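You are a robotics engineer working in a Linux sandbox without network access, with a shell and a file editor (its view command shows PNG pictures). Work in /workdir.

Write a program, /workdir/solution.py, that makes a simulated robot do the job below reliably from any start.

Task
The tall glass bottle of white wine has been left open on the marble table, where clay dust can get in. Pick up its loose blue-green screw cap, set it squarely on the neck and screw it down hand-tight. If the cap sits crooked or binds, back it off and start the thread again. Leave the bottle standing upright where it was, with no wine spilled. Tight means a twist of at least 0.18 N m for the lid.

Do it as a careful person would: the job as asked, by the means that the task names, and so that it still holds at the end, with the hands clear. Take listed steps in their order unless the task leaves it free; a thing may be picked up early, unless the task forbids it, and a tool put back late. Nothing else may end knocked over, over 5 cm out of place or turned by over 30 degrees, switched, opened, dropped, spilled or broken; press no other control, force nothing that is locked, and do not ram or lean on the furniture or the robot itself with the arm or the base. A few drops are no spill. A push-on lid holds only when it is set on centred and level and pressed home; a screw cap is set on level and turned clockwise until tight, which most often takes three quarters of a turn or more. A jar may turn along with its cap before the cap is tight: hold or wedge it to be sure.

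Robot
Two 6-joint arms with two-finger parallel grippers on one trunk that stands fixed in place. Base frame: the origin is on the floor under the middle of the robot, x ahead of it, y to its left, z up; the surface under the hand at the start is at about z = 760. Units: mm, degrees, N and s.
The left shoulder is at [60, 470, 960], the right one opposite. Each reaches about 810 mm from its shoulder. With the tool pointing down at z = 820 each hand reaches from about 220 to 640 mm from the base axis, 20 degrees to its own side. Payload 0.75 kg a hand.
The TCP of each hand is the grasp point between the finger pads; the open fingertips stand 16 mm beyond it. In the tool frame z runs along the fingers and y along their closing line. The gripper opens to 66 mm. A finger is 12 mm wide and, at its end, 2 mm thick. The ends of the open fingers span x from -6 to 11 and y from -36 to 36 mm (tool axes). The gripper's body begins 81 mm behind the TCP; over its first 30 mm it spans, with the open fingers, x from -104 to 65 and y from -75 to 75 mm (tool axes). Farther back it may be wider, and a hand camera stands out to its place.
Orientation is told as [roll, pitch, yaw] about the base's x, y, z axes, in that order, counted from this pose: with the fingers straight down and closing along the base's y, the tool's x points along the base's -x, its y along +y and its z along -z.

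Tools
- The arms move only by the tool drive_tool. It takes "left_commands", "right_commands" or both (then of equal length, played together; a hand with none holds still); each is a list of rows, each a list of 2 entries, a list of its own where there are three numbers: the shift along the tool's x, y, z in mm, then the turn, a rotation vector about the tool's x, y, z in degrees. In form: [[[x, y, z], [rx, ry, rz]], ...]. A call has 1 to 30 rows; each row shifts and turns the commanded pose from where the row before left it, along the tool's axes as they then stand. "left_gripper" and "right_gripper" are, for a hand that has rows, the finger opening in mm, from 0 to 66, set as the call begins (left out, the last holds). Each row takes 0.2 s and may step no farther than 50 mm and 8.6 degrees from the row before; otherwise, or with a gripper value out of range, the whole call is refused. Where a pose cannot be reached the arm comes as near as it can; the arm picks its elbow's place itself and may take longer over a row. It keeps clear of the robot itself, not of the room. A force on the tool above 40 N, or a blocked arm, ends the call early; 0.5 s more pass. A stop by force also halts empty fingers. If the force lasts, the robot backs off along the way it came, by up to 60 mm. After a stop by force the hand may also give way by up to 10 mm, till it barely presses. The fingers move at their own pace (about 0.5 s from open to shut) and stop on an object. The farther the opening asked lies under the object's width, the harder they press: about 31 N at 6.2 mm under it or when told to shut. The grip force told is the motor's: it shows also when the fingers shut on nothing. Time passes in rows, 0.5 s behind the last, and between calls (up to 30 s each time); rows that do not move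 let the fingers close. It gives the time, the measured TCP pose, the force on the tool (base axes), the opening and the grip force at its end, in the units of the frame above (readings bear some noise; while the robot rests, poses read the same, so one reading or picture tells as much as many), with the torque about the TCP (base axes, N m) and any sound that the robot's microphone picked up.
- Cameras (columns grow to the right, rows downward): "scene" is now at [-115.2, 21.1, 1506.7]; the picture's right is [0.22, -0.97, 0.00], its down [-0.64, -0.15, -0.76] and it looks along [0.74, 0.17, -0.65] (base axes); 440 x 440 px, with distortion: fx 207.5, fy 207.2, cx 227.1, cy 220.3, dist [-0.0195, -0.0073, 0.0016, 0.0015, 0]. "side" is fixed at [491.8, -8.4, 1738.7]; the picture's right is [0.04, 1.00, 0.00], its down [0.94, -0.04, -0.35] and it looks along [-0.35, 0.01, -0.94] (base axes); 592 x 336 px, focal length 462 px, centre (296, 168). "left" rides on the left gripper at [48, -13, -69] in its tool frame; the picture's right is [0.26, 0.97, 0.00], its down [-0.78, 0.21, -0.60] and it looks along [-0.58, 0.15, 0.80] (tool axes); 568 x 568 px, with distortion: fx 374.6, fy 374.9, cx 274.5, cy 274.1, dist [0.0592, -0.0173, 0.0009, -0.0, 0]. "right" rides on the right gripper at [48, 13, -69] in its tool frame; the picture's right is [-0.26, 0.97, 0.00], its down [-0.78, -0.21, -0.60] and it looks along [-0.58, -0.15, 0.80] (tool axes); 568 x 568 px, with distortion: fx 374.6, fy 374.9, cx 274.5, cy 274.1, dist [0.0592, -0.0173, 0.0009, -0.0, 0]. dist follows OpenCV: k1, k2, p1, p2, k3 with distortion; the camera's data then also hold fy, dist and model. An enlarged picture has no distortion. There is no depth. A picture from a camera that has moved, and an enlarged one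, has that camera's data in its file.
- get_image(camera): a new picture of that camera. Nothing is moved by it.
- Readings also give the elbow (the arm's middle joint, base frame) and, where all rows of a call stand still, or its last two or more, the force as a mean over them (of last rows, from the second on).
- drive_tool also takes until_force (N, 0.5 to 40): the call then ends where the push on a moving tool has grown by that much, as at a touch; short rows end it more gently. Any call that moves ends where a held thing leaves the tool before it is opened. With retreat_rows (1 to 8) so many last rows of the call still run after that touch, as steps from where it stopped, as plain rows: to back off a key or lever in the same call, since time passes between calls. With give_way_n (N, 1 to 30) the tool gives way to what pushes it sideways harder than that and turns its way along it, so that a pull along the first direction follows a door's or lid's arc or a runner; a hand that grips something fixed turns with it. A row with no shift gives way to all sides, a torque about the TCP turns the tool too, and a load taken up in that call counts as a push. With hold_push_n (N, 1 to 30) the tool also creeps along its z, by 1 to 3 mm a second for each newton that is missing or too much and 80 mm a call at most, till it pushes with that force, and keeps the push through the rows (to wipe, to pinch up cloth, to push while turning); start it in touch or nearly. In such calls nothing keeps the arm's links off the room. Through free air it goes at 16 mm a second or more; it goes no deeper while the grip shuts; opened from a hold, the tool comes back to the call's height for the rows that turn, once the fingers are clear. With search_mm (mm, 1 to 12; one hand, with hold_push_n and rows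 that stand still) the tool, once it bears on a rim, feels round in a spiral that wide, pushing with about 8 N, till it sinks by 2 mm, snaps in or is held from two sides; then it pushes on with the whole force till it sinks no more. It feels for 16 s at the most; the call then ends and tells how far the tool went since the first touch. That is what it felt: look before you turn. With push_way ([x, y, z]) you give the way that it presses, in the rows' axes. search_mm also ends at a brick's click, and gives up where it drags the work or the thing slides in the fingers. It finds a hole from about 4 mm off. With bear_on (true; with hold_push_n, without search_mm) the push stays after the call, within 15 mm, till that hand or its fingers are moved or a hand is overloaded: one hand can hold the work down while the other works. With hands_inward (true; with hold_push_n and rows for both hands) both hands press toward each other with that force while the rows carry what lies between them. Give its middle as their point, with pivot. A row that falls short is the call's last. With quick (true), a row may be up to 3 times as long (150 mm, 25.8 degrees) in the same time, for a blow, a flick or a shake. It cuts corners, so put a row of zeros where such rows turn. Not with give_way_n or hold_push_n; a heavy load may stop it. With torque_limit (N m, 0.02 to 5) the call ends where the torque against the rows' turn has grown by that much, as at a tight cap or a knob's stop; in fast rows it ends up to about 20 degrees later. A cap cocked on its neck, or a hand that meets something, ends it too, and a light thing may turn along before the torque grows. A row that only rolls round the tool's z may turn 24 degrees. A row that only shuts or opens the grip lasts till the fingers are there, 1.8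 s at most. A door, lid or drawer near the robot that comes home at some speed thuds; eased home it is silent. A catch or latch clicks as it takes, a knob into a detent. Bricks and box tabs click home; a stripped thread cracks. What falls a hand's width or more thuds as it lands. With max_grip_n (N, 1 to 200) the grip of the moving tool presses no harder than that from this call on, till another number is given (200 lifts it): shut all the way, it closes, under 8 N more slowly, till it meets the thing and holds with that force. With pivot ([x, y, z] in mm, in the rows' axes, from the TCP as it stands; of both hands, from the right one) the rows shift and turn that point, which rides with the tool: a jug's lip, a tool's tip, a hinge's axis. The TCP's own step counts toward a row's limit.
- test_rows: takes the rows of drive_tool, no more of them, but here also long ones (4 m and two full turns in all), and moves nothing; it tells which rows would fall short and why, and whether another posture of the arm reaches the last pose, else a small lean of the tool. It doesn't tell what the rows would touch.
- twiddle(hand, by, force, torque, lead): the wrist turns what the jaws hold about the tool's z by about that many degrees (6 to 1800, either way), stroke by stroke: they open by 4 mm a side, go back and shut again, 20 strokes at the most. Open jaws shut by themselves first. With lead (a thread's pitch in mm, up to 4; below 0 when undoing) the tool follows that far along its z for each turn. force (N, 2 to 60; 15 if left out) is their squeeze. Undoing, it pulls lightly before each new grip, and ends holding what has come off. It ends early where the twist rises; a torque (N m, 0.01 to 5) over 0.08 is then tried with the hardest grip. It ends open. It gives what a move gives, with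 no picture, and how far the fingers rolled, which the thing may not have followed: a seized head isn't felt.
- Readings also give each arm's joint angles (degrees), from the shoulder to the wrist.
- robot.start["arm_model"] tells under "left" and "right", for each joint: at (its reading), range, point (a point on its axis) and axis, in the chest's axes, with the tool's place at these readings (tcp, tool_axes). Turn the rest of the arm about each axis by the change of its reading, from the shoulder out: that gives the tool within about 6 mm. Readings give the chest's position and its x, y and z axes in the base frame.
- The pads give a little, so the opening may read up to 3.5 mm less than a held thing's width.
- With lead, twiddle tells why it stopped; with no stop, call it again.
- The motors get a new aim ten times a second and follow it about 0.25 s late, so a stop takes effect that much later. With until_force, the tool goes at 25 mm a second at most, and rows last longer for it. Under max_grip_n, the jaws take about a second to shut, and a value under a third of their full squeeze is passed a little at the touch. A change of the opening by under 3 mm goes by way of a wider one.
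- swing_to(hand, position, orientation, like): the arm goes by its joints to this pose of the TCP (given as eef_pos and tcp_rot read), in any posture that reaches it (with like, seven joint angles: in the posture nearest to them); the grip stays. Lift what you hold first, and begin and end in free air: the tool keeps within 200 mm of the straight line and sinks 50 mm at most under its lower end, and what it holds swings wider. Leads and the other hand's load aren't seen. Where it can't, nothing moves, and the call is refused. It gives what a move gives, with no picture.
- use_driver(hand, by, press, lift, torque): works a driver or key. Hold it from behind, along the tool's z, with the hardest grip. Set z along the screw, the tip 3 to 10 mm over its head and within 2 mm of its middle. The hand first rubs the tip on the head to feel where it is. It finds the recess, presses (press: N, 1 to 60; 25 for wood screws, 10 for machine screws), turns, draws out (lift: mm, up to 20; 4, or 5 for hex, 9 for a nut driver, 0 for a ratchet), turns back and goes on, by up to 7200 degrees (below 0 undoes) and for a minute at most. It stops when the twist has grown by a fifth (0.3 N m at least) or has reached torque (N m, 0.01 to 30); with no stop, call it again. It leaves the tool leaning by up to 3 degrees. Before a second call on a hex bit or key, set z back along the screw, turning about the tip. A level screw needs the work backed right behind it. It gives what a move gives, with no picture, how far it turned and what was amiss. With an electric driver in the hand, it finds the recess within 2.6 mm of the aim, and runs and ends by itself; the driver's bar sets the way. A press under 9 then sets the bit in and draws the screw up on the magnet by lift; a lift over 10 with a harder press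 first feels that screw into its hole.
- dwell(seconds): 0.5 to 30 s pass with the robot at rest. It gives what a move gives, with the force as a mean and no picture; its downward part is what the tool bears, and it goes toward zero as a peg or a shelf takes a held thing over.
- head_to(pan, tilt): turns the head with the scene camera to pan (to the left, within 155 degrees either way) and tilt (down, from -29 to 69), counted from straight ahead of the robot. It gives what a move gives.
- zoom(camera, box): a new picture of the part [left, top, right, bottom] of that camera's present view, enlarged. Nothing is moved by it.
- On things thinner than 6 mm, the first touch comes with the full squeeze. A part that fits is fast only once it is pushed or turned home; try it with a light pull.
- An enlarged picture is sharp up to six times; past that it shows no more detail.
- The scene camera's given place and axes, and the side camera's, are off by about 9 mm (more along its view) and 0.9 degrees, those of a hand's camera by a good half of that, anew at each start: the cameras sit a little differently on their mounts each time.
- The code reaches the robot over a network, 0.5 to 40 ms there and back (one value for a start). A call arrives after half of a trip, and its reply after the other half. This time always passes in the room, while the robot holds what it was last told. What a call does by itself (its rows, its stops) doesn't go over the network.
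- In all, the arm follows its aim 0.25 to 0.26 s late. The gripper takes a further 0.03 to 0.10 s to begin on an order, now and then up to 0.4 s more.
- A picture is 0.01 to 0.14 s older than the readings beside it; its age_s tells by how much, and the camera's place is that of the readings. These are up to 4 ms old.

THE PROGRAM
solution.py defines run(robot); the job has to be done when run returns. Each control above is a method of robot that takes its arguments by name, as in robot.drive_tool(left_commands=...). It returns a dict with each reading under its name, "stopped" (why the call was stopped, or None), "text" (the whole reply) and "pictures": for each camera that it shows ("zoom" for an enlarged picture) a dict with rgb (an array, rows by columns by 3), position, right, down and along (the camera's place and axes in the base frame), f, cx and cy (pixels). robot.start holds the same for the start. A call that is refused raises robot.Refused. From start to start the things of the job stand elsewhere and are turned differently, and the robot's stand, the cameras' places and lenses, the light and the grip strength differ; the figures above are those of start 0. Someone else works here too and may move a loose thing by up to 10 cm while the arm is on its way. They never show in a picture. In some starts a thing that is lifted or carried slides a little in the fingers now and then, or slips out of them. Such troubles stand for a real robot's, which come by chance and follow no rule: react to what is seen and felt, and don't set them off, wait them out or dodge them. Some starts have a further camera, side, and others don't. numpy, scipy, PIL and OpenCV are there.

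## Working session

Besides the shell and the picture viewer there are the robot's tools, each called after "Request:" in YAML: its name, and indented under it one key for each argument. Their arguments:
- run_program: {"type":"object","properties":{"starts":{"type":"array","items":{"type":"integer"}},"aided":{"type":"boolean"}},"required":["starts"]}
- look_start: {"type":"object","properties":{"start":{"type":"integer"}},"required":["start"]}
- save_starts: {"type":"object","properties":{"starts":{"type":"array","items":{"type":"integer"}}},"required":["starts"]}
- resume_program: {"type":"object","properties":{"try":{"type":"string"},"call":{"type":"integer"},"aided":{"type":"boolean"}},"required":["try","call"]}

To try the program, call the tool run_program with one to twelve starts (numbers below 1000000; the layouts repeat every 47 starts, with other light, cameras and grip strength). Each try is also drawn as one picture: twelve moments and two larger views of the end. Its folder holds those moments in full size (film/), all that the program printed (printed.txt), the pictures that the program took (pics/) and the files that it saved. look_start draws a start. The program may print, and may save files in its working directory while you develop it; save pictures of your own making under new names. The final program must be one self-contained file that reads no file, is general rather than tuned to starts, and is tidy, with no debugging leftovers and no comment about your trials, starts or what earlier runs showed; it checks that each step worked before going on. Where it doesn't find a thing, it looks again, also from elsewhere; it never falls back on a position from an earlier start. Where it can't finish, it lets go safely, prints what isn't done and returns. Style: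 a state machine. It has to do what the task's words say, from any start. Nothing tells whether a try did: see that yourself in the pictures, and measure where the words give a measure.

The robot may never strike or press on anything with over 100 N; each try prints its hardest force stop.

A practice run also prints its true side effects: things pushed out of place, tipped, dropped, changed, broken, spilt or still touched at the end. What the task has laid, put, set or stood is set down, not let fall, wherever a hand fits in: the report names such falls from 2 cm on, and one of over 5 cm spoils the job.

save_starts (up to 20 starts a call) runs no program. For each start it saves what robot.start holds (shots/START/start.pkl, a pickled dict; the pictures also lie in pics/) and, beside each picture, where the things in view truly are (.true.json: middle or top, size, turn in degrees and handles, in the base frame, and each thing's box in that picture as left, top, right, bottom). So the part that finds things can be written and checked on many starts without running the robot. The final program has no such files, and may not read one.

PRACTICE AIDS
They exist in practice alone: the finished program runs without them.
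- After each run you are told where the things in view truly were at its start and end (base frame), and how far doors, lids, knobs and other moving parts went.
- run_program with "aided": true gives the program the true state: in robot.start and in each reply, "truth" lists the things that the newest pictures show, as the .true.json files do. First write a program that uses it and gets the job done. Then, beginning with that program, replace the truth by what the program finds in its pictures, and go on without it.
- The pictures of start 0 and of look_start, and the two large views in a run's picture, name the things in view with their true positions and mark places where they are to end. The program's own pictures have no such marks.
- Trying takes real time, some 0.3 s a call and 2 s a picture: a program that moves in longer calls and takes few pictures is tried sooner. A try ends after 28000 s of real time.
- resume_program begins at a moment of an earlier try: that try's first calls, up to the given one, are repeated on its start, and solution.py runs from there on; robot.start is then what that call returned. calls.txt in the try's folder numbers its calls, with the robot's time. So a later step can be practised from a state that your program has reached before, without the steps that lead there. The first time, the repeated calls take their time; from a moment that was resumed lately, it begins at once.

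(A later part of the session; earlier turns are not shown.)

```bash
cd /workdir && ls && wc -l dev/*.py && for s in 143 145 147 148 149; do echo "=== $s"; cat runs/032_start$s/diag.txt | cut -c1-220 | tail -60; done
```

```text
__pycache__
build.sh
dev
out
pics
runs
shots
solution.py
start0
tools
   106 dev/c1.py
   112 dev/c2.py
    34 dev/e1.py
    15 dev/e10.py
    24 dev/e11.py
    26 dev/e12.py
    22 dev/e13.py
    17 dev/e2.py
    16 dev/e3.py
    30 dev/e4.py
    24 dev/e5.py
    24 dev/e6.py
    11 dev/e7.py
    21 dev/e8.py
    15 dev/e9.py
    23 dev/f1.py
    18 dev/g1.py
    46 dev/harness.py
    68 dev/lib0.py
   202 dev/p1_geom.py
   156 dev/p2_calib.py
   225 dev/p3_rig.py
    85 dev/p4_things.py
   231 dev/p5_vision.py
   286 dev/p6_plan.py
   611 dev/p7_job.py
    26 dev/rec.py
     6 dev/resume.py
    15 dev/slip.py
     9 dev/x_common.py
  2504 total
=== 143
[0] SURVEY t=0 B([408 55 908.0] yaw 3 tilt 0 ) C([370 -20 772.0] yaw 180 tilt 0 )
[25] [-0.4, 0.7, -0.5, -0.6, 0.2, 0.4, 0.7, 1.9, 0.2, -0.2, 0.2, -0.5, -0.4, -0.3, 0.3, 2.4, -0.5, -1.4, 1.4, -2.0, 5.6, -0.1, 0.2, 0.4, -1.4, 2.2, 9.5, 0.4, -1.8, -0.3]
[25] FIND t=16 B([408 55 908.0] yaw 3 tilt 0 ) C([370 -20 772.0] yaw 180 tilt 0 )
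[27]      s BOTTLE 0.57 [ 410.9   58.9 1056.9] d [-3.1 -1.1  0.9] tilt 0.8
[28]      s CAP_ON_TABLE 0.78 [374.3 -17.1 756.6] d [ 3.4 -0.  -3.4] tilt 0.7
[28] APPROACH t=16 B([408 55 908.0] yaw 3 tilt 0 ) C([370 -20 772.0] yaw 180 tilt 0 )
[28]    PLAN right 45 [81. 31.] [-65.  90.   0.] 55 seat 66
[30]      s BOTTLE 0.57 [ 411.1   59.  1056.9] d [0.2 0.1 0. ] tilt 0.8
[32]      s BOTTLE 0.57 [ 410.9   58.9 1057.1] d [-0.   0.   0.2] tilt 0.7
[34]      s BOTTLE 0.58 [ 411.5   59.  1056.5] d [ 0.6  0.1 -0.4] tilt 0.8
[36]      s BOTTLE 0.58 [ 411.7   59.1 1056.4] d [ 0.8  0.2 -0.6] tilt 0.8
[36] PICK t=25 B([408 55 908.0] yaw 3 tilt 0 ) C([370 -20 772.0] yaw 180 tilt 0 )
[37]      r CAP_ON_TABLE 0.64 [367.9 -16.7 760.8] d [-6.3  0.3  4.1] tilt 0.1
[37]      way round [0. 0. 1.] -> [0. 0. 1.]
[38]      r CAP_ON_TABLE 0.64 [368.1 -16.7 760.9] d [ 0.2 -0.   0.1] tilt 0.2
[40]      r CAP_ON_TABLE 0.59 [367.9 -17.  761.4] d [-0.3 -0.4  0.5] tilt 0.6
[47] CARRY t=36 B([408 55 908.0] yaw 3 tilt 0 ) C([338 -66 844.0] yaw 180 tilt 0 )
[48]      r anycap 0.59 [336.2 -63.7 832.5] d [0.2 0.9 0.5] tilt 1.8
[48]    PLAN right 45 [81. 31.] [-65.  90.   0.] 55 seat 66
[50]      s BOTTLE 0.57 [ 411.7   59.  1056.4] d [ 0.7  0.1 -0.5] tilt 0.8
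[51]    INJECT slip at [ 348.  -46. 1033.]
[53]   !! carry Moved('the cap has slipped out')
[53] RECOVER t=44 B([408 55 908.0] yaw 3 tilt 0 ) C([352 -46 772.0] yaw -177 tilt 0 )
[56] FIND t=49 B([408 55 908.0] yaw 3 tilt 0 ) C([352 -46 772.0] yaw -177 tilt 0 )
[58]      s BOTTLE 0.57 [ 410.9   58.9 1056.9] d [-3.1 -1.1  0.9] tilt 0.8
[59]      s CAP_ON_TABLE 0.78 [355.6 -43.  757.3] d [ 2.3 -0.  -2.7] tilt 0.6
[59] APPROACH t=49 B([408 55 908.0] yaw 3 tilt 0 ) C([352 -46 772.0] yaw -177 tilt 0 )
[59]    PLAN right 45 [81. 31.] [-65.  90.   0.] 55 seat 66
[61]      s BOTTLE 0.57 [ 411.4   59.  1056.7] d [ 0.5  0.1 -0.2] tilt 0.8
[63]      s BOTTLE 0.57 [ 411.9   59.1 1056.3] d [ 1.   0.2 -0.6] tilt 0.8
[65]      s BOTTLE 0.57 [ 411.7   59.  1056.4] d [ 0.8  0.2 -0.5] tilt 0.8
[65] PICK t=55 B([408 55 908.0] yaw 3 tilt 0 ) C([352 -46 772.0] yaw -177 tilt 0 )
[66]      r CAP_ON_TABLE 0.67 [349.7 -42.9 761. ] d [-5.7  0.   3.6] tilt 0.2
[66]      way round [0. 0. 1.] -> [0. 0. 1.]
[67]      r CAP_ON_TABLE 0.67 [349.7 -42.9 761. ] d [ 0.  -0.   0.1] tilt 0.3
[71]      r CAP_ON_TABLE 0.62 [349.6 -43.  761.2] d [-0.2 -0.2  0.1] tilt 0.2
[79] CARRY t=68 B([408 55 908.0] yaw 3 tilt 0 ) C([319 -92 842.0] yaw -178 tilt 0 )
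[80]      r anycap 0.59 [317.8 -89.2 830.8] d [-1.2  1.   0.5] tilt 1.9
[80]    PLAN right 45 [81. 31.] [-65.  90.   0.] 55 seat 66
[82]      s BOTTLE 0.57 [ 411.7   59.  1056.3] d [ 0.8  0.1 -0.6] tilt 0.8
[84]      s BOTTLE 0.57 [ 412.2   59.1 1056. ] d [ 1.3  0.2 -0.9] tilt 0.9
[86]      s BOTTLE 0.57 [ 412.3   59.1 1055.9] d [ 1.4  0.2 -1.1] tilt 0.9
[88]      s BOTTLE 0.57 [ 412.8   59.2 1055.6] d [ 1.8  0.3 -1.3] tilt 0.9
[90]      s BOTTLE 0.57 [ 412.7   59.2 1055.6] d [ 1.8  0.3 -1.3] tilt 0.9
[90] STOP B([408 55 908.0] yaw 3 tilt 0 ) C([413 53 1105.0] yaw -167 tilt 1 )
[93]      s BOTTLE 0.57 [ 412.5   59.1 1055.7] d [ 1.6  0.3 -1.2] tilt 0.9
[95]      s BOTTLE 0.57 [ 412.8   59.2 1055.5] d [ 1.9  0.3 -1.4] tilt 1.0
[97]      s BOTTLE 0.57 [ 411.8   59.1 1056.3] d [ 0.9  0.2 -0.7] tilt 0.8
[99]      s BOTTLE 0.57 [ 411.9   59.  1056.3] d [ 0.9  0.2 -0.7] tilt 0.8
[118] END B([408 55 908.0] yaw 3 tilt 0 ) C([361 -41 772.0] yaw -177 tilt 0 )
=== 145
[0] SURVEY t=0 B([402 67 908.0] yaw 128 tilt 0 ) C([370 -120 772.0] yaw 180 tilt 0 )
[25] [0.1, -0.3, 0.2, 1.9, -2.5, -0.4, -1.3, 3.2, 12.3, -1.0, 0.1, 0.5, -0.4, 0.2, 0.1, -0.1, -1.9, -4.6, -1.7, 2.1, 2.8, -0.2, -0.2, -0.2, 7.4, -1.1, 25.4, -0.4, -0.4, -0.2]
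[25] FIND t=16 B([402 67 908.0] yaw 128 tilt 0 ) C([370 -120 772.0] yaw 180 tilt 0 )
[27]      s BOTTLE 0.59 [ 405.2   60.9 1056.2] d [3.2 0.9 0.2] tilt 0.7
[28]      s CAP_ON_TABLE 0.77 [ 380.4 -123.4  752.4] d [ 6.2 -1.3 -7.6] tilt 1.2
[28] APPROACH t=16 B([402 67 908.0] yaw 128 tilt 0 ) C([370 -120 772.0] yaw 180 tilt 0 )
[28]    PLAN right 45 [82. 32.] [-65.  90.   0.] 56 seat 67
[30]      s BOTTLE 0.58 [ 404.4   60.7 1056.8] d [-0.8 -0.1  0.5] tilt 0.8
[32]      s BOTTLE 0.58 [ 404.4   60.7 1056.8] d [-0.7 -0.1  0.5] tilt 0.8
[34]      s BOTTLE 0.58 [ 404.2   60.7 1056.9] d [-0.9 -0.1  0.7] tilt 0.8
[34] PICK t=25 B([402 67 908.0] yaw 128 tilt 0 ) C([370 -120 772.0] yaw 180 tilt 0 )
[35]      r CAP_ON_TABLE 0.67 [ 383.3 -128.9  759.5] d [ 3.1 -5.5  7.2] tilt 0.8
[35]      way round [-0.    0.01  1.  ] -> [-0.    0.01  1.  ]
[36]      r CAP_ON_TABLE 0.68 [ 379.8 -126.   759.3] d [-3.4  2.8 -0.2] tilt 0.5
[39]      r CAP_ON_TABLE 0.63 [ 375.6 -122.9  759.5] d [-4.3  3.   0.2] tilt 0.7
[44] CARRY t=36 B([402 67 908.0] yaw 128 tilt 0 ) C([329 -167 841.0] yaw -179 tilt 1 )
[45]      r anycap 0.66 [ 334.7 -169.6  828.5] d [ 1.8 -0.5  0.3] tilt 1.1
[45]    PLAN right 45 [82. 32.] [-65.  90.   0.] 56 seat 67
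[47]      s BOTTLE 0.58 [ 404.6   60.8 1056.6] d [-0.6 -0.1  0.4] tilt 0.8
[49]      s BOTTLE 0.59 [ 404.4   60.8 1056.8] d [-0.8 -0.1  0.6] tilt 0.8
[50]    INJECT slip at [ 366.   -1. 1124.]
[52]   !! carry Moved('the cap has slipped out')
[52] RECOVER t=45 B([402 67 908.0] yaw 128 tilt 0 ) C([357 5 772.0] yaw -161 tilt 0 )
[55] FIND t=51 B([402 67 908.0] yaw 128 tilt 0 ) C([357 5 772.0] yaw -161 tilt 0 )
[57]      s BOTTLE 0.59 [ 405.6   60.9 1056. ] d [ 3.6  0.9 -0. ] tilt 0.7
[58]      s CAP_ON_TABLE 0.75 [367.    1.8 753.6] d [ 5.  -0.  -6.4] tilt 1.2
[58] APPROACH t=51 B([402 67 908.0] yaw 128 tilt 0 ) C([357 5 772.0] yaw -161 tilt 0 )
[58]    PLAN right 53 [87. 37.] [-50.  90.   0.] 53 seat 82
[60]      s BOTTLE 0.58 [ 404.3   60.7 1056.9] d [-1.3 -0.2  0.9] tilt 0.8
[62]      s BOTTLE 0.58 [ 404.6   60.8 1056.7] d [-1.  -0.1  0.7] tilt 0.8
[64]      s BOTTLE 0.59 [ 404.5   60.8 1056.7] d [-1.1 -0.1  0.7] tilt 0.8
[66]      s BOTTLE 0.58 [ 404.6   60.8 1056.6] d [-1.  -0.1  0.7] tilt 0.8
[66] PICK t=58 B([402 67 908.0] yaw 128 tilt 0 ) C([357 5 772.0] yaw -161 tilt 0 )
[67]      r CAP_ON_TABLE 0.63 [363.6   2.5 759.8] d [-3.2  0.7  6.2] tilt 0.5
[67]      way round [ 0.01 -0.    1.  ] -> [ 0.01 -0.    1.  ]
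[68]      r CAP_ON_TABLE 0.63 [363.6   2.6 759.8] d [-0.1  0.1  0.1] tilt 0.6
[72]      r CAP_ON_TABLE 0.61 [363.4   2.4 760.2] d [-0.3 -0.1  0.4] tilt 0.5
[78] CARRY t=69 B([402 67 908.0] yaw 128 tilt 0 ) C([323 -47 840.0] yaw -162 tilt 1 )
[79]      r anycap 0.63 [330.7 -49.9 827.5] d [-1.6  0.  -0.3] tilt 0.4
[79]    PLAN right 53 [87. 37.] [-50.  90.   0.] 53 seat 82
[81]      s BOTTLE 0.58 [ 404.4   60.8 1056.8] d [-1.2 -0.1  0.8] tilt 0.8
[83]      s BOTTLE 0.59 [ 404.6   60.8 1056.6] d [-1.  -0.1  0.6] tilt 0.8
[85]      s BOTTLE 0.58 [ 404.4   60.8 1056.8] d [-1.1 -0.1  0.8] tilt 0.8
[87]      s BOTTLE 0.58 [ 404.6   60.8 1056.6] d [-1.  -0.1  0.6] tilt 0.8
[89]      s BOTTLE 0.58 [ 404.5   60.8 1056.7] d [-1.1 -0.1  0.8] tilt 0.8
[89] STOP B([402 67 908.0] yaw 128 tilt 0 ) C([394 64 1110.0] yaw -137 tilt 1 )
[91]      s BOTTLE 0.59 [ 404.6   60.8 1056.6] d [-0.9 -0.1  0.6] tilt 0.8
[93]      s BOTTLE 0.59 [ 404.6   60.8 1056.7] d [-1.  -0.1  0.7] tilt 0.8
[95]      s BOTTLE 0.59 [ 404.4   60.8 1056.8] d [-1.1 -0.1  0.8] tilt 0.8
[97]      s BOTTLE 0.58 [ 404.5   60.8 1056.8] d [-1.1 -0.1  0.8] tilt 0.8
[99]      s BOTTLE 0.58 [ 404.6   60.8 1056.6] d [-1.  -0.1  0.6] tilt 0.8
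[118] END B([402 67 908.0] yaw 128 tilt 0 ) C([376 -118 772.0] yaw -172 tilt 0 )
=== 147
[63]      s CAP 0.75 [ 315.  -440.1  773.2] d [-0.5  5.8  1.2] tilt 82.1
[63]      s CAP 0.75 [ 315.  -440.1  773.2] d [-4.9  1.4  1.2] tilt 82.1
[63]      s CAP 0.74 [ 315.2 -440.3  773.9] d [ 0.2 -0.1 -0.9] tilt 88.3
[63] APPROACH t=53 B([388 191 908.0] yaw -158 tilt 0 ) C([315 -430 772.0] yaw -146 tilt 180 )
[63]   !! approach Trouble('no hand can take the cap and bring it to the neck')
[63] RECOVER t=53 B([388 191 908.0] yaw -158 tilt 0 ) C([315 -430 772.0] yaw -146 tilt 180 )
[63] FIND t=53 B([388 191 908.0] yaw -158 tilt 0 ) C([315 -430 772.0] yaw -146 tilt 180 )
[65]      s BOTTLE 0.55 [ 384.9  183.6 1059.2] d [-1.1 -0.4  3.2] tilt 0.3
[66]      s CAP_ON_TABLE 0.53 [ 312.9 -438.2  756. ] d [ 3.4 -2.7 -4. ] tilt 0.7
[66]      s CAP 0.31 [ 297.7 -435.5  773. ] d [ 0.2 -0.   1. ] tilt 91.7
[66]      s CAP 0.50 [ 302.3 -441.4  770.7] d [ 3.3  0.  -1.3] tilt 95.5
[66]      s CAP 0.50 [ 303.9 -443.4  769.1] d [ 0.5  2.5 -2.9] tilt 85.3
[66]      s CAP 0.36 [ 313.7 -440.   772.4] d [4.2 7.5 0.4] tilt 67.9
[66]      s CAP 0.75 [ 315.1 -440.2  773. ] d [-0.3  5.7  1. ] tilt 82.3
[66]      s CAP 0.75 [ 315.1 -440.2  773. ] d [-4.7  1.3  1. ] tilt 82.2
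[66]      s CAP 0.75 [ 315.4 -440.4  773.7] d [ 0.2 -0.2 -1. ] tilt 88.4
[66] APPROACH t=53 B([388 191 908.0] yaw -158 tilt 0 ) C([315 -430 772.0] yaw -146 tilt 180 )
[66]   !! approach Trouble('no hand can take the cap and bring it to the neck')
[66] RECOVER t=53 B([388 191 908.0] yaw -158 tilt 0 ) C([315 -430 772.0] yaw -146 tilt 180 )
[66] FIND t=53 B([388 191 908.0] yaw -158 tilt 0 ) C([315 -430 772.0] yaw -146 tilt 180 )
[68]      s BOTTLE 0.55 [ 384.8  183.6 1059.3] d [-1.2 -0.4  3.3] tilt 0.3
[69]      s CAP_ON_TABLE 0.53 [ 312.7 -437.8  756.4] d [ 3.2 -2.4 -3.6] tilt 0.6
[69]      s CAP 0.36 [ 299.3 -437.   773.3] d [ 1.8 -1.6  1.3] tilt 108.0
[69]      s CAP 0.50 [ 302.4 -441.8  770.4] d [ 3.3 -0.4 -1.6] tilt 95.7
[69]      s CAP 0.48 [ 303.4 -443.3  769.8] d [-0.1  2.5 -2.2] tilt 85.9
[69]      s CAP 0.37 [ 313.6 -440.   772.5] d [4.1 7.5 0.5] tilt 67.3
[69]      s CAP 0.75 [ 314.9 -440.3  773.1] d [-0.6  5.5  1.1] tilt 82.5
[69]      s CAP 0.75 [ 314.8 -440.2  773.3] d [-5.   1.2  1.3] tilt 82.2
[69]      s CAP 0.74 [ 315.1 -440.4  773.9] d [ 0.1 -0.1 -0.9] tilt 88.4
[69] APPROACH t=53 B([388 191 908.0] yaw -158 tilt 0 ) C([315 -430 772.0] yaw -146 tilt 180 )
[69]   !! approach Trouble('no hand can take the cap and bring it to the neck')
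[69] RECOVER t=53 B([388 191 908.0] yaw -158 tilt 0 ) C([315 -430 772.0] yaw -146 tilt 180 )
[69] FIND t=53 B([388 191 908.0] yaw -158 tilt 0 ) C([315 -430 772.0] yaw -146 tilt 180 )
[71]      s BOTTLE 0.55 [ 384.8  183.6 1059.2] d [-1.2 -0.4  3.2] tilt 0.3
[72]      s CAP_ON_TABLE 0.53 [ 312.8 -438.1  756.1] d [ 3.4 -2.7 -3.9] tilt 0.7
[72]      s CAP 0.32 [ 297.5 -435.5  773.3] d [ 0.1 -0.   1.3] tilt 91.4
[72]      s CAP 0.50 [ 302.3 -441.4  770.7] d [ 3.3  0.1 -1.3] tilt 95.5
[72]      s CAP 0.51 [ 303.9 -443.3  769.1] d [ 0.5  2.5 -2.9] tilt 85.2
[72]      s CAP 0.36 [ 313.7 -439.9  772.5] d [4.2 7.5 0.5] tilt 67.6
[72]      s CAP 0.75 [ 315.2 -440.3  772.9] d [-0.2  5.6  0.9] tilt 82.4
[72]      s CAP 0.75 [ 315.2 -440.2  773. ] d [-4.6  1.2  1. ] tilt 82.3
[72]      s CAP 0.75 [ 315.4 -440.5  773.6] d [ 0.2 -0.2 -1. ] tilt 88.4
[72] APPROACH t=53 B([388 191 908.0] yaw -158 tilt 0 ) C([315 -430 772.0] yaw -146 tilt 180 )
[72]   !! approach Trouble('no hand can take the cap and bring it to the neck')
[72] RECOVER t=53 B([388 191 908.0] yaw -158 tilt 0 ) C([315 -430 772.0] yaw -146 tilt 180 )
[72] FIND t=53 B([388 191 908.0] yaw -158 tilt 0 ) C([315 -430 772.0] yaw -146 tilt 180 )
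[74]      s BOTTLE 0.55 [ 384.8  183.6 1059.3] d [-1.2 -0.4  3.3] tilt 0.3
[75]      s CAP_ON_TABLE 0.53 [ 313.  -438.3  755.9] d [ 3.6 -2.8 -4.1] tilt 0.7
[75]      s CAP 0.32 [ 297.5 -435.5  773.3] d [ 0.1 -0.   1.3] tilt 91.5
[75]      s CAP 0.50 [ 302.3 -441.4  770.7] d [ 3.3  0.  -1.3] tilt 95.5
[75]      s CAP 0.50 [ 304.  -443.4  769. ] d [ 0.6  2.4 -3. ] tilt 85.2
[75]      s CAP 0.36 [ 313.7 -440.   772.5] d [4.2 7.5 0.5] tilt 68.3
[75]      s CAP 0.75 [ 315.1 -440.2  773. ] d [-0.3  5.6  1. ] tilt 82.3
[75]      s CAP 0.75 [ 315.1 -440.2  773. ] d [-4.7  1.3  1. ] tilt 82.2
[75]      s CAP 0.74 [ 315.4 -440.4  773.7] d [ 0.2 -0.1 -0.9] tilt 88.4
[75] APPROACH t=53 B([388 191 908.0] yaw -158 tilt 0 ) C([315 -430 772.0] yaw -146 tilt 180 )
[75]   !! approach Trouble('no hand can take the cap and bring it to the neck')
[75] RECOVER t=53 B([388 191 908.0] yaw -158 tilt 0 ) C([315 -430 772.0] yaw -146 tilt 180 )
[75] GIVE_UP t=53 B([388 191 908.0] yaw -158 tilt 0 ) C([315 -430 772.0] yaw -146 tilt 180 )
[75] END B([388 191 908.0] yaw -158 tilt 0 ) C([315 -430 772.0] yaw -146 tilt 180 )
=== 148
[32]      s BOTTLE 0.53 [ 390.9  166.6 1059.2] d [-0.7 -0.   0.7] tilt 0.5
[34]      s BOTTLE 0.39 [ 388.9  165.4 1063.2] d [-2.7 -1.2  4.7] tilt 0.5
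[36]      s BOTTLE 0.40 [ 395.1  167.7 1058.1] d [-12.9  -4.3   2.1] tilt 0.5
[37]      s BOTTLE 0.39 [ 391.9  166.5 1060.8] d [-6.1 -1.5  4.8] tilt 0.5
[38]      s BOTTLE 0.37 [ 687.8  362.8 1052.6] d [-4.2 -1.2 -3.4] tilt 0.5
[40]      s BOTTLE 0.64 [ 391.7  166.5 1058.3] d [ 0.1 -0.1 -0.2] tilt 0.7
[42]      s BOTTLE 0.64 [ 389.1  165.6 1061. ] d [-2.5 -1.   2.5] tilt 0.5
[42] PICK t=30 B([391 165 908.0] yaw -20 tilt 0 ) C([370 -20 772.0] yaw -180 tilt 0 )
[43]      l CAP_ON_TABLE 0.69 [372.3 -16.5 762.2] d [-5.   1.2  5.5] tilt 0.2
[43]      way round [-0. -0.  1.] -> [-0. -0.  1.]
[44]      l CAP_ON_TABLE 0.69 [372.2 -16.4 762.4] d [-0.   0.1  0.2] tilt 0.2
[46]      l CAP_ON_TABLE 0.66 [372.3 -16.4 762.5] d [0.1 0.  0.1] tilt 1.0
[50] CARRY t=39 B([391 165 908.0] yaw -20 tilt 0 ) C([327 14 843.0] yaw -179 tilt 1 )
[51]      l anycap 0.61 [328.4  16.8 832.5] d [ 0.3 -0.7 -0.2] tilt 2.7
[51]    PLAN left 45 [-27. -77.] [62. 90.  0.] 62 seat -72
[53]      s BOTTLE 0.54 [ 393.3  167.4 1059.5] d [1.7 0.8 1. ] tilt 0.1
[54]    INJECT slip at [ 384.   35. 1138.]
[56]   !! carry Moved('the cap has slipped out')
[56] RECOVER t=48 B([391 165 908.0] yaw -20 tilt 0 ) C([359 -199 772.0] yaw -158 tilt 180 )
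[59] FIND t=54 B([391 165 908.0] yaw -20 tilt 0 ) C([359 -199 772.0] yaw -158 tilt 180 )
[61]      s BOTTLE 0.59 [ 391.5  166.6 1058.6] d [-0.5 -1.4  2.6] tilt 0.4
[62]      s CAP_ON_TABLE 0.58 [ 366.2 -196.8  759.9] d [-11.1   5.9  -0.1] tilt 0.7
[62]      s CAP 0.73 [ 359.6 -194.1  772. ] d [-5.7  8.6  0. ] tilt 104.6
[62]      s CAP 0.34 [ 359.5 -199.8  770. ] d [-7.4  9.  -2. ] tilt 84.3
[62]      s CAP 0.50 [ 366.6 -208.   766.4] d [-4.7  5.2 -5.6] tilt 96.9
[62]      s CAP 0.36 [ 366.4 -209.1  768.6] d [-10.9   5.7  -3.4] tilt 89.4
[62]      s CAP 0.49 [ 374.2 -200.8  771.4] d [-9.  12.4 -0.6] tilt 69.1
[62]      s CAP 0.73 [ 375.8 -200.9  770.3] d [-11.9   7.8  -1.7] tilt 74.9
[62]      s CAP 0.70 [ 376.3 -201.1  772. ] d [ 0.1 -0.  -1.4] tilt 88.0
[62] APPROACH t=54 B([391 165 908.0] yaw -20 tilt 0 ) C([359 -199 772.0] yaw -158 tilt 180 )
[62]    PLAN left 53 [-27. -77.] [63. 90.  0.] 54 seat -72
[64]      s BOTTLE 0.58 [ 390.6  166.3 1059.4] d [-0.9 -0.3  0.8] tilt 0.5
[66]      s BOTTLE 0.58 [ 390.6  166.3 1059.5] d [-0.9 -0.3  0.9] tilt 0.5
[68]      s BOTTLE 0.57 [ 390.4  166.3 1059.6] d [-1.  -0.3  1. ] tilt 0.5
[70]      s BOTTLE 0.58 [ 390.9  166.4 1059.2] d [-0.6 -0.1  0.6] tilt 0.5
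[72]      s BOTTLE 0.48 [ 392.2  166.8 1060.5] d [0.7 0.2 1.9] tilt 0.1
[74]      s BOTTLE 0.57 [ 390.6  166.3 1059.6] d [-0.9 -0.3  1. ] tilt 0.6
[76]      s BOTTLE 0.62 [ 390.5  166.2 1059.5] d [-1.  -0.4  0.9] tilt 0.7
[76] PICK t=66 B([391 165 908.0] yaw -20 tilt 0 ) C([359 -199 772.0] yaw -158 tilt 180 )
[77]      l CAP_ON_TABLE 0.45 [ 365.5 -193.4  765.2] d [0.3 3.  4.8] tilt 0.5
[77]      l CAP 0.28 [ 364.2 -191.2  782.5] d [-0.   0.5  1.4] tilt 90.1
[77]      way round [-0.01  0.    1.  ] -> [-0.01  0.    1.  ]
[78]      l CAP_ON_TABLE 0.46 [ 365.3 -193.7  765.2] d [-0.1 -0.4  0. ] tilt 0.5
[81]      l CAP_ON_TABLE 0.46 [ 364.1 -194.6  765.9] d [-1.1 -1.   0.6] tilt 0.3
[93] CARRY t=85 B([391 165 908.0] yaw -20 tilt 0 ) C([334 -138 832.0] yaw -159 tilt 177 )
[94]      l anycap 0.71 [ 338.1 -132.9  826.2] d [-0.1  1.   0.4] tilt 3.1
[94]    PLAN left 53 [-27. -77.] [63. 90.  0.] 54 seat -72
[96]      s BOTTLE 0.56 [ 390.4  166.2 1059.7] d [-1.  -0.4  1.1] tilt 0.7
[98]      s BOTTLE 0.47 [ 391.9  166.9 1058.6] d [0.4 0.4 0. ] tilt 0.4
[100]      s BOTTLE 0.58 [ 391.   166.4 1059.2] d [-0.5 -0.2  0.5] tilt 0.5
[102]      s BOTTLE 0.58 [ 390.5  166.3 1059.5] d [-1.  -0.3  0.9] tilt 0.5
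[104]      s BOTTLE 0.57 [ 390.6  166.3 1059.4] d [-0.8 -0.2  0.8] tilt 0.5
[106]      s BOTTLE 0.57 [ 390.4  166.3 1059.7] d [-1.1 -0.3  1.1] tilt 0.5
[106] STOP B([391 165 908.0] yaw -20 tilt 0 ) C([392 161 1103.0] yaw -165 tilt 178 )
[109]      s BOTTLE 0.58 [ 390.7  166.3 1059.4] d [-0.8 -0.2  0.7] tilt 0.5
[111]      s BOTTLE 0.58 [ 390.6  166.3 1059.5] d [-0.9 -0.3  0.8] tilt 0.5
[113]      s BOTTLE 0.55 [ 390.4  167.2 1058.3] d [-1.1  0.6 -0.3] tilt 0.7
[115]      s BOTTLE 0.57 [ 394.2  167.5 1055.8] d [ 2.7  0.9 -2.9] tilt 0.4
[117]      s BOTTLE 0.63 [ 387.4  165.  1062.7] d [-4.1 -1.6  4.1] tilt 0.3
[135] END B([391 165 908.0] yaw -20 tilt 0 ) C([378 -26 772.0] yaw -130 tilt 180 )
=== 149
[112]      s anycap 0.32 [ 402.7   79.  1027.9] d [  8.5   3.  -11.7] tilt 22.3
[116]      s anycap 0.29 [ 402.9   77.8 1031.5] d [ 8.7  1.8 -8.1] tilt 28.6
[120]      s anycap 0.31 [ 399.8   78.7 1033.1] d [ 5.6  2.7 -6.5] tilt 31.7
[124]      s anycap 0.33 [ 405.4   79.3 1027.5] d [ 11.2   3.3 -12.1] tilt 27.3
[127]      l anycap 0.42 [ 400.3   65.2 1018. ] d [  6.1 -10.8 -21.6] tilt 0.6
[127] COME_TO_CAP t=113 B([393 91 908.0] yaw -106 tilt 0 ) C([363 25 1106.0] yaw -163 tilt 1 )
[128]    PLAN right 45 [89. 39.] [-50.  90.   0.] 55 seat 69
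[130]      s BOTTLE 0.60 [ 394.3   76.2 1056.8] d [ 0.1  0.2 -0. ] tilt 0.4
[132]      s BOTTLE 0.61 [ 394.4   76.2 1056.7] d [ 0.2  0.2 -0.1] tilt 0.4
[134]      s BOTTLE 0.61 [ 394.5   76.2 1056.6] d [ 0.3  0.2 -0.2] tilt 0.4
[136]      s BOTTLE 0.60 [ 394.5   76.3 1056.6] d [ 0.3  0.3 -0.2] tilt 0.4
[138]      r anycap 0.30 [ 422.1   67.8 1029.9] d [27.9 -8.2 -9.7] tilt 21.2
[138]   !! come_to_cap Moved('the cap on the neck is not where it was')
[138] RECOVER t=123 B([393 91 908.0] yaw -106 tilt 0 ) C([363 25 1106.0] yaw -163 tilt 1 )
[140] FIND t=133 B([393 91 908.0] yaw -106 tilt 0 ) C([363 25 1106.0] yaw -163 tilt 1 )
[142]      s BOTTLE 0.61 [ 394.3   76.1 1056.7] d [2.3 0.1 0.7] tilt 0.4
[143]      s anycap 0.32 [ 403.9   79.1 1028.7] d [  9.6   3.  -10.7] tilt 27.4
[147]      s anycap 0.31 [ 398.9   77.3 1034.8] d [ 4.5  1.2 -4.7] tilt 29.2
[151]      s anycap 0.30 [ 404.8   80.1 1028.7] d [ 10.5   4.  -10.8] tilt 30.5
[155]      s anycap 0.30 [ 403.1   79.  1029.4] d [  8.8   2.8 -10.1] tilt 27.8
[158]      l anycap 0.42 [ 400.3   65.7 1018.6] d [  6.  -10.4 -20.8] tilt 0.5
[158] COME_TO_CAP t=144 B([393 91 908.0] yaw -106 tilt 0 ) C([363 25 1106.0] yaw -163 tilt 1 )
[158]    PLAN left 45 [-30. -80.] [59. 90.  0.] 53 seat -75
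[160]      s BOTTLE 0.60 [ 394.6   76.1 1056.5] d [ 0.2 -0.  -0.1] tilt 0.4
[162]      s BOTTLE 0.60 [ 394.5   76.1 1056.6] d [ 0.2 -0.  -0.1] tilt 0.4
[164]      l anycap 0.27 [ 399.    61.6 1018.5] d [  4.6 -14.5 -21. ] tilt 15.8
[164]   !! come_to_cap Moved('the cap on the neck is not where it was')
[164] RECOVER t=149 B([393 91 908.0] yaw -106 tilt 0 ) C([363 25 1106.0] yaw -163 tilt 1 )
[166] FIND t=158 B([393 91 908.0] yaw -106 tilt 0 ) C([363 25 1106.0] yaw -163 tilt 1 )
[168]      s BOTTLE 0.60 [ 393.5   75.8 1057.3] d [ 1.5 -0.2  1.3] tilt 0.4
[169]      s anycap 0.32 [ 402.4   78.9 1029.8] d [  8.9   3.1 -10.3] tilt 28.1
[173]      s anycap 0.31 [ 399.5   77.2 1033.9] d [ 6.   1.4 -6.2] tilt 28.8
[177]      s anycap 0.31 [ 402.7   79.5 1030.5] d [ 9.1  3.7 -9.7] tilt 30.5
[181]      s anycap 0.32 [ 404.    79.1 1028.3] d [ 10.5   3.4 -11.8] tilt 26.0
[184]      l anycap 0.42 [ 399.7   65.5 1017.9] d [  6.2 -10.3 -22.2] tilt 0.5
[184] COME_TO_CAP t=170 B([393 91 908.0] yaw -106 tilt 0 ) C([363 25 1106.0] yaw -163 tilt 1 )
[185]    PLAN right 45 [84. 34.] [-65.  90.   0.] 51 seat 69
[187]      s BOTTLE 0.60 [ 393.6   75.9 1057.3] d [ 0.   0.1 -0. ] tilt 0.4
[189]      s BOTTLE 0.60 [ 393.7   75.9 1057.2] d [ 0.1  0.2 -0.1] tilt 0.4
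[191]      s BOTTLE 0.60 [ 393.6   75.9 1057.3] d [ 0.   0.1 -0. ] tilt 0.4
[193]      s BOTTLE 0.59 [ 393.9   76.  1057. ] d [ 0.4  0.2 -0.3] tilt 0.3
[195]      r anycap 0.24 [ 404.3   82.5 1061.6] d [10.8  6.7 21.5] tilt 21.9
[195]   !! come_to_cap Moved('the cap on the neck is not where it was')
[195] RECOVER t=180 B([393 91 908.0] yaw -106 tilt 0 ) C([363 25 1106.0] yaw -163 tilt 1 )
[197] FIND t=190 B([393 91 908.0] yaw -106 tilt 0 ) C([363 25 1106.0] yaw -163 tilt 1 )
[199]      s BOTTLE 0.60 [ 393.9   75.9 1057. ] d [ 1.9 -0.1  1. ] tilt 0.4
[200]      s anycap 0.32 [ 403.6   79.  1028.4] d [  9.8   3.1 -11.4] tilt 25.9
[204]      s anycap 0.30 [ 399.6   77.3 1033.7] d [ 5.7  1.3 -6.1] tilt 26.9
[208]      s anycap 0.31 [ 399.9   78.5 1033.1] d [ 6.   2.6 -6.7] tilt 32.8
[212]      s anycap 0.33 [ 406.2   79.4 1026.3] d [ 12.3   3.5 -13.5] tilt 26.1
[215]      l anycap 0.42 [ 399.6   65.3 1018.6] d [  5.7 -10.6 -21.2] tilt 0.8
[215] COME_TO_CAP t=201 B([393 91 908.0] yaw -106 tilt 0 ) C([363 25 1106.0] yaw -163 tilt 1 )
[215]    PLAN left 45 [-25. -75.] [89. 90.  0.] 49 seat -45
[217]      s BOTTLE 0.60 [ 394.3   76.1 1056.7] d [ 0.4  0.2 -0.3] tilt 0.4
[219]      s BOTTLE 0.60 [ 394.3   76.1 1056.8] d [ 0.4  0.2 -0.2] tilt 0.4
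[221]      l anycap 0.22 [ 374.    73.5 1070. ] d [-19.9  -2.5  30.2] tilt 38.2
[221]   !! come_to_cap Moved('the cap on the neck is not where it was')
[221] RECOVER t=206 B([393 91 908.0] yaw -106 tilt 0 ) C([363 25 1106.0] yaw -163 tilt 1 )
[223] GIVE_UP t=214 B([393 91 908.0] yaw -106 tilt 0 ) C([363 25 1106.0] yaw -163 tilt 1 )
[223] END B([393 91 908.0] yaw -106 tilt 0 ) C([363 25 1106.0] yaw -163 tilt 1 )
```

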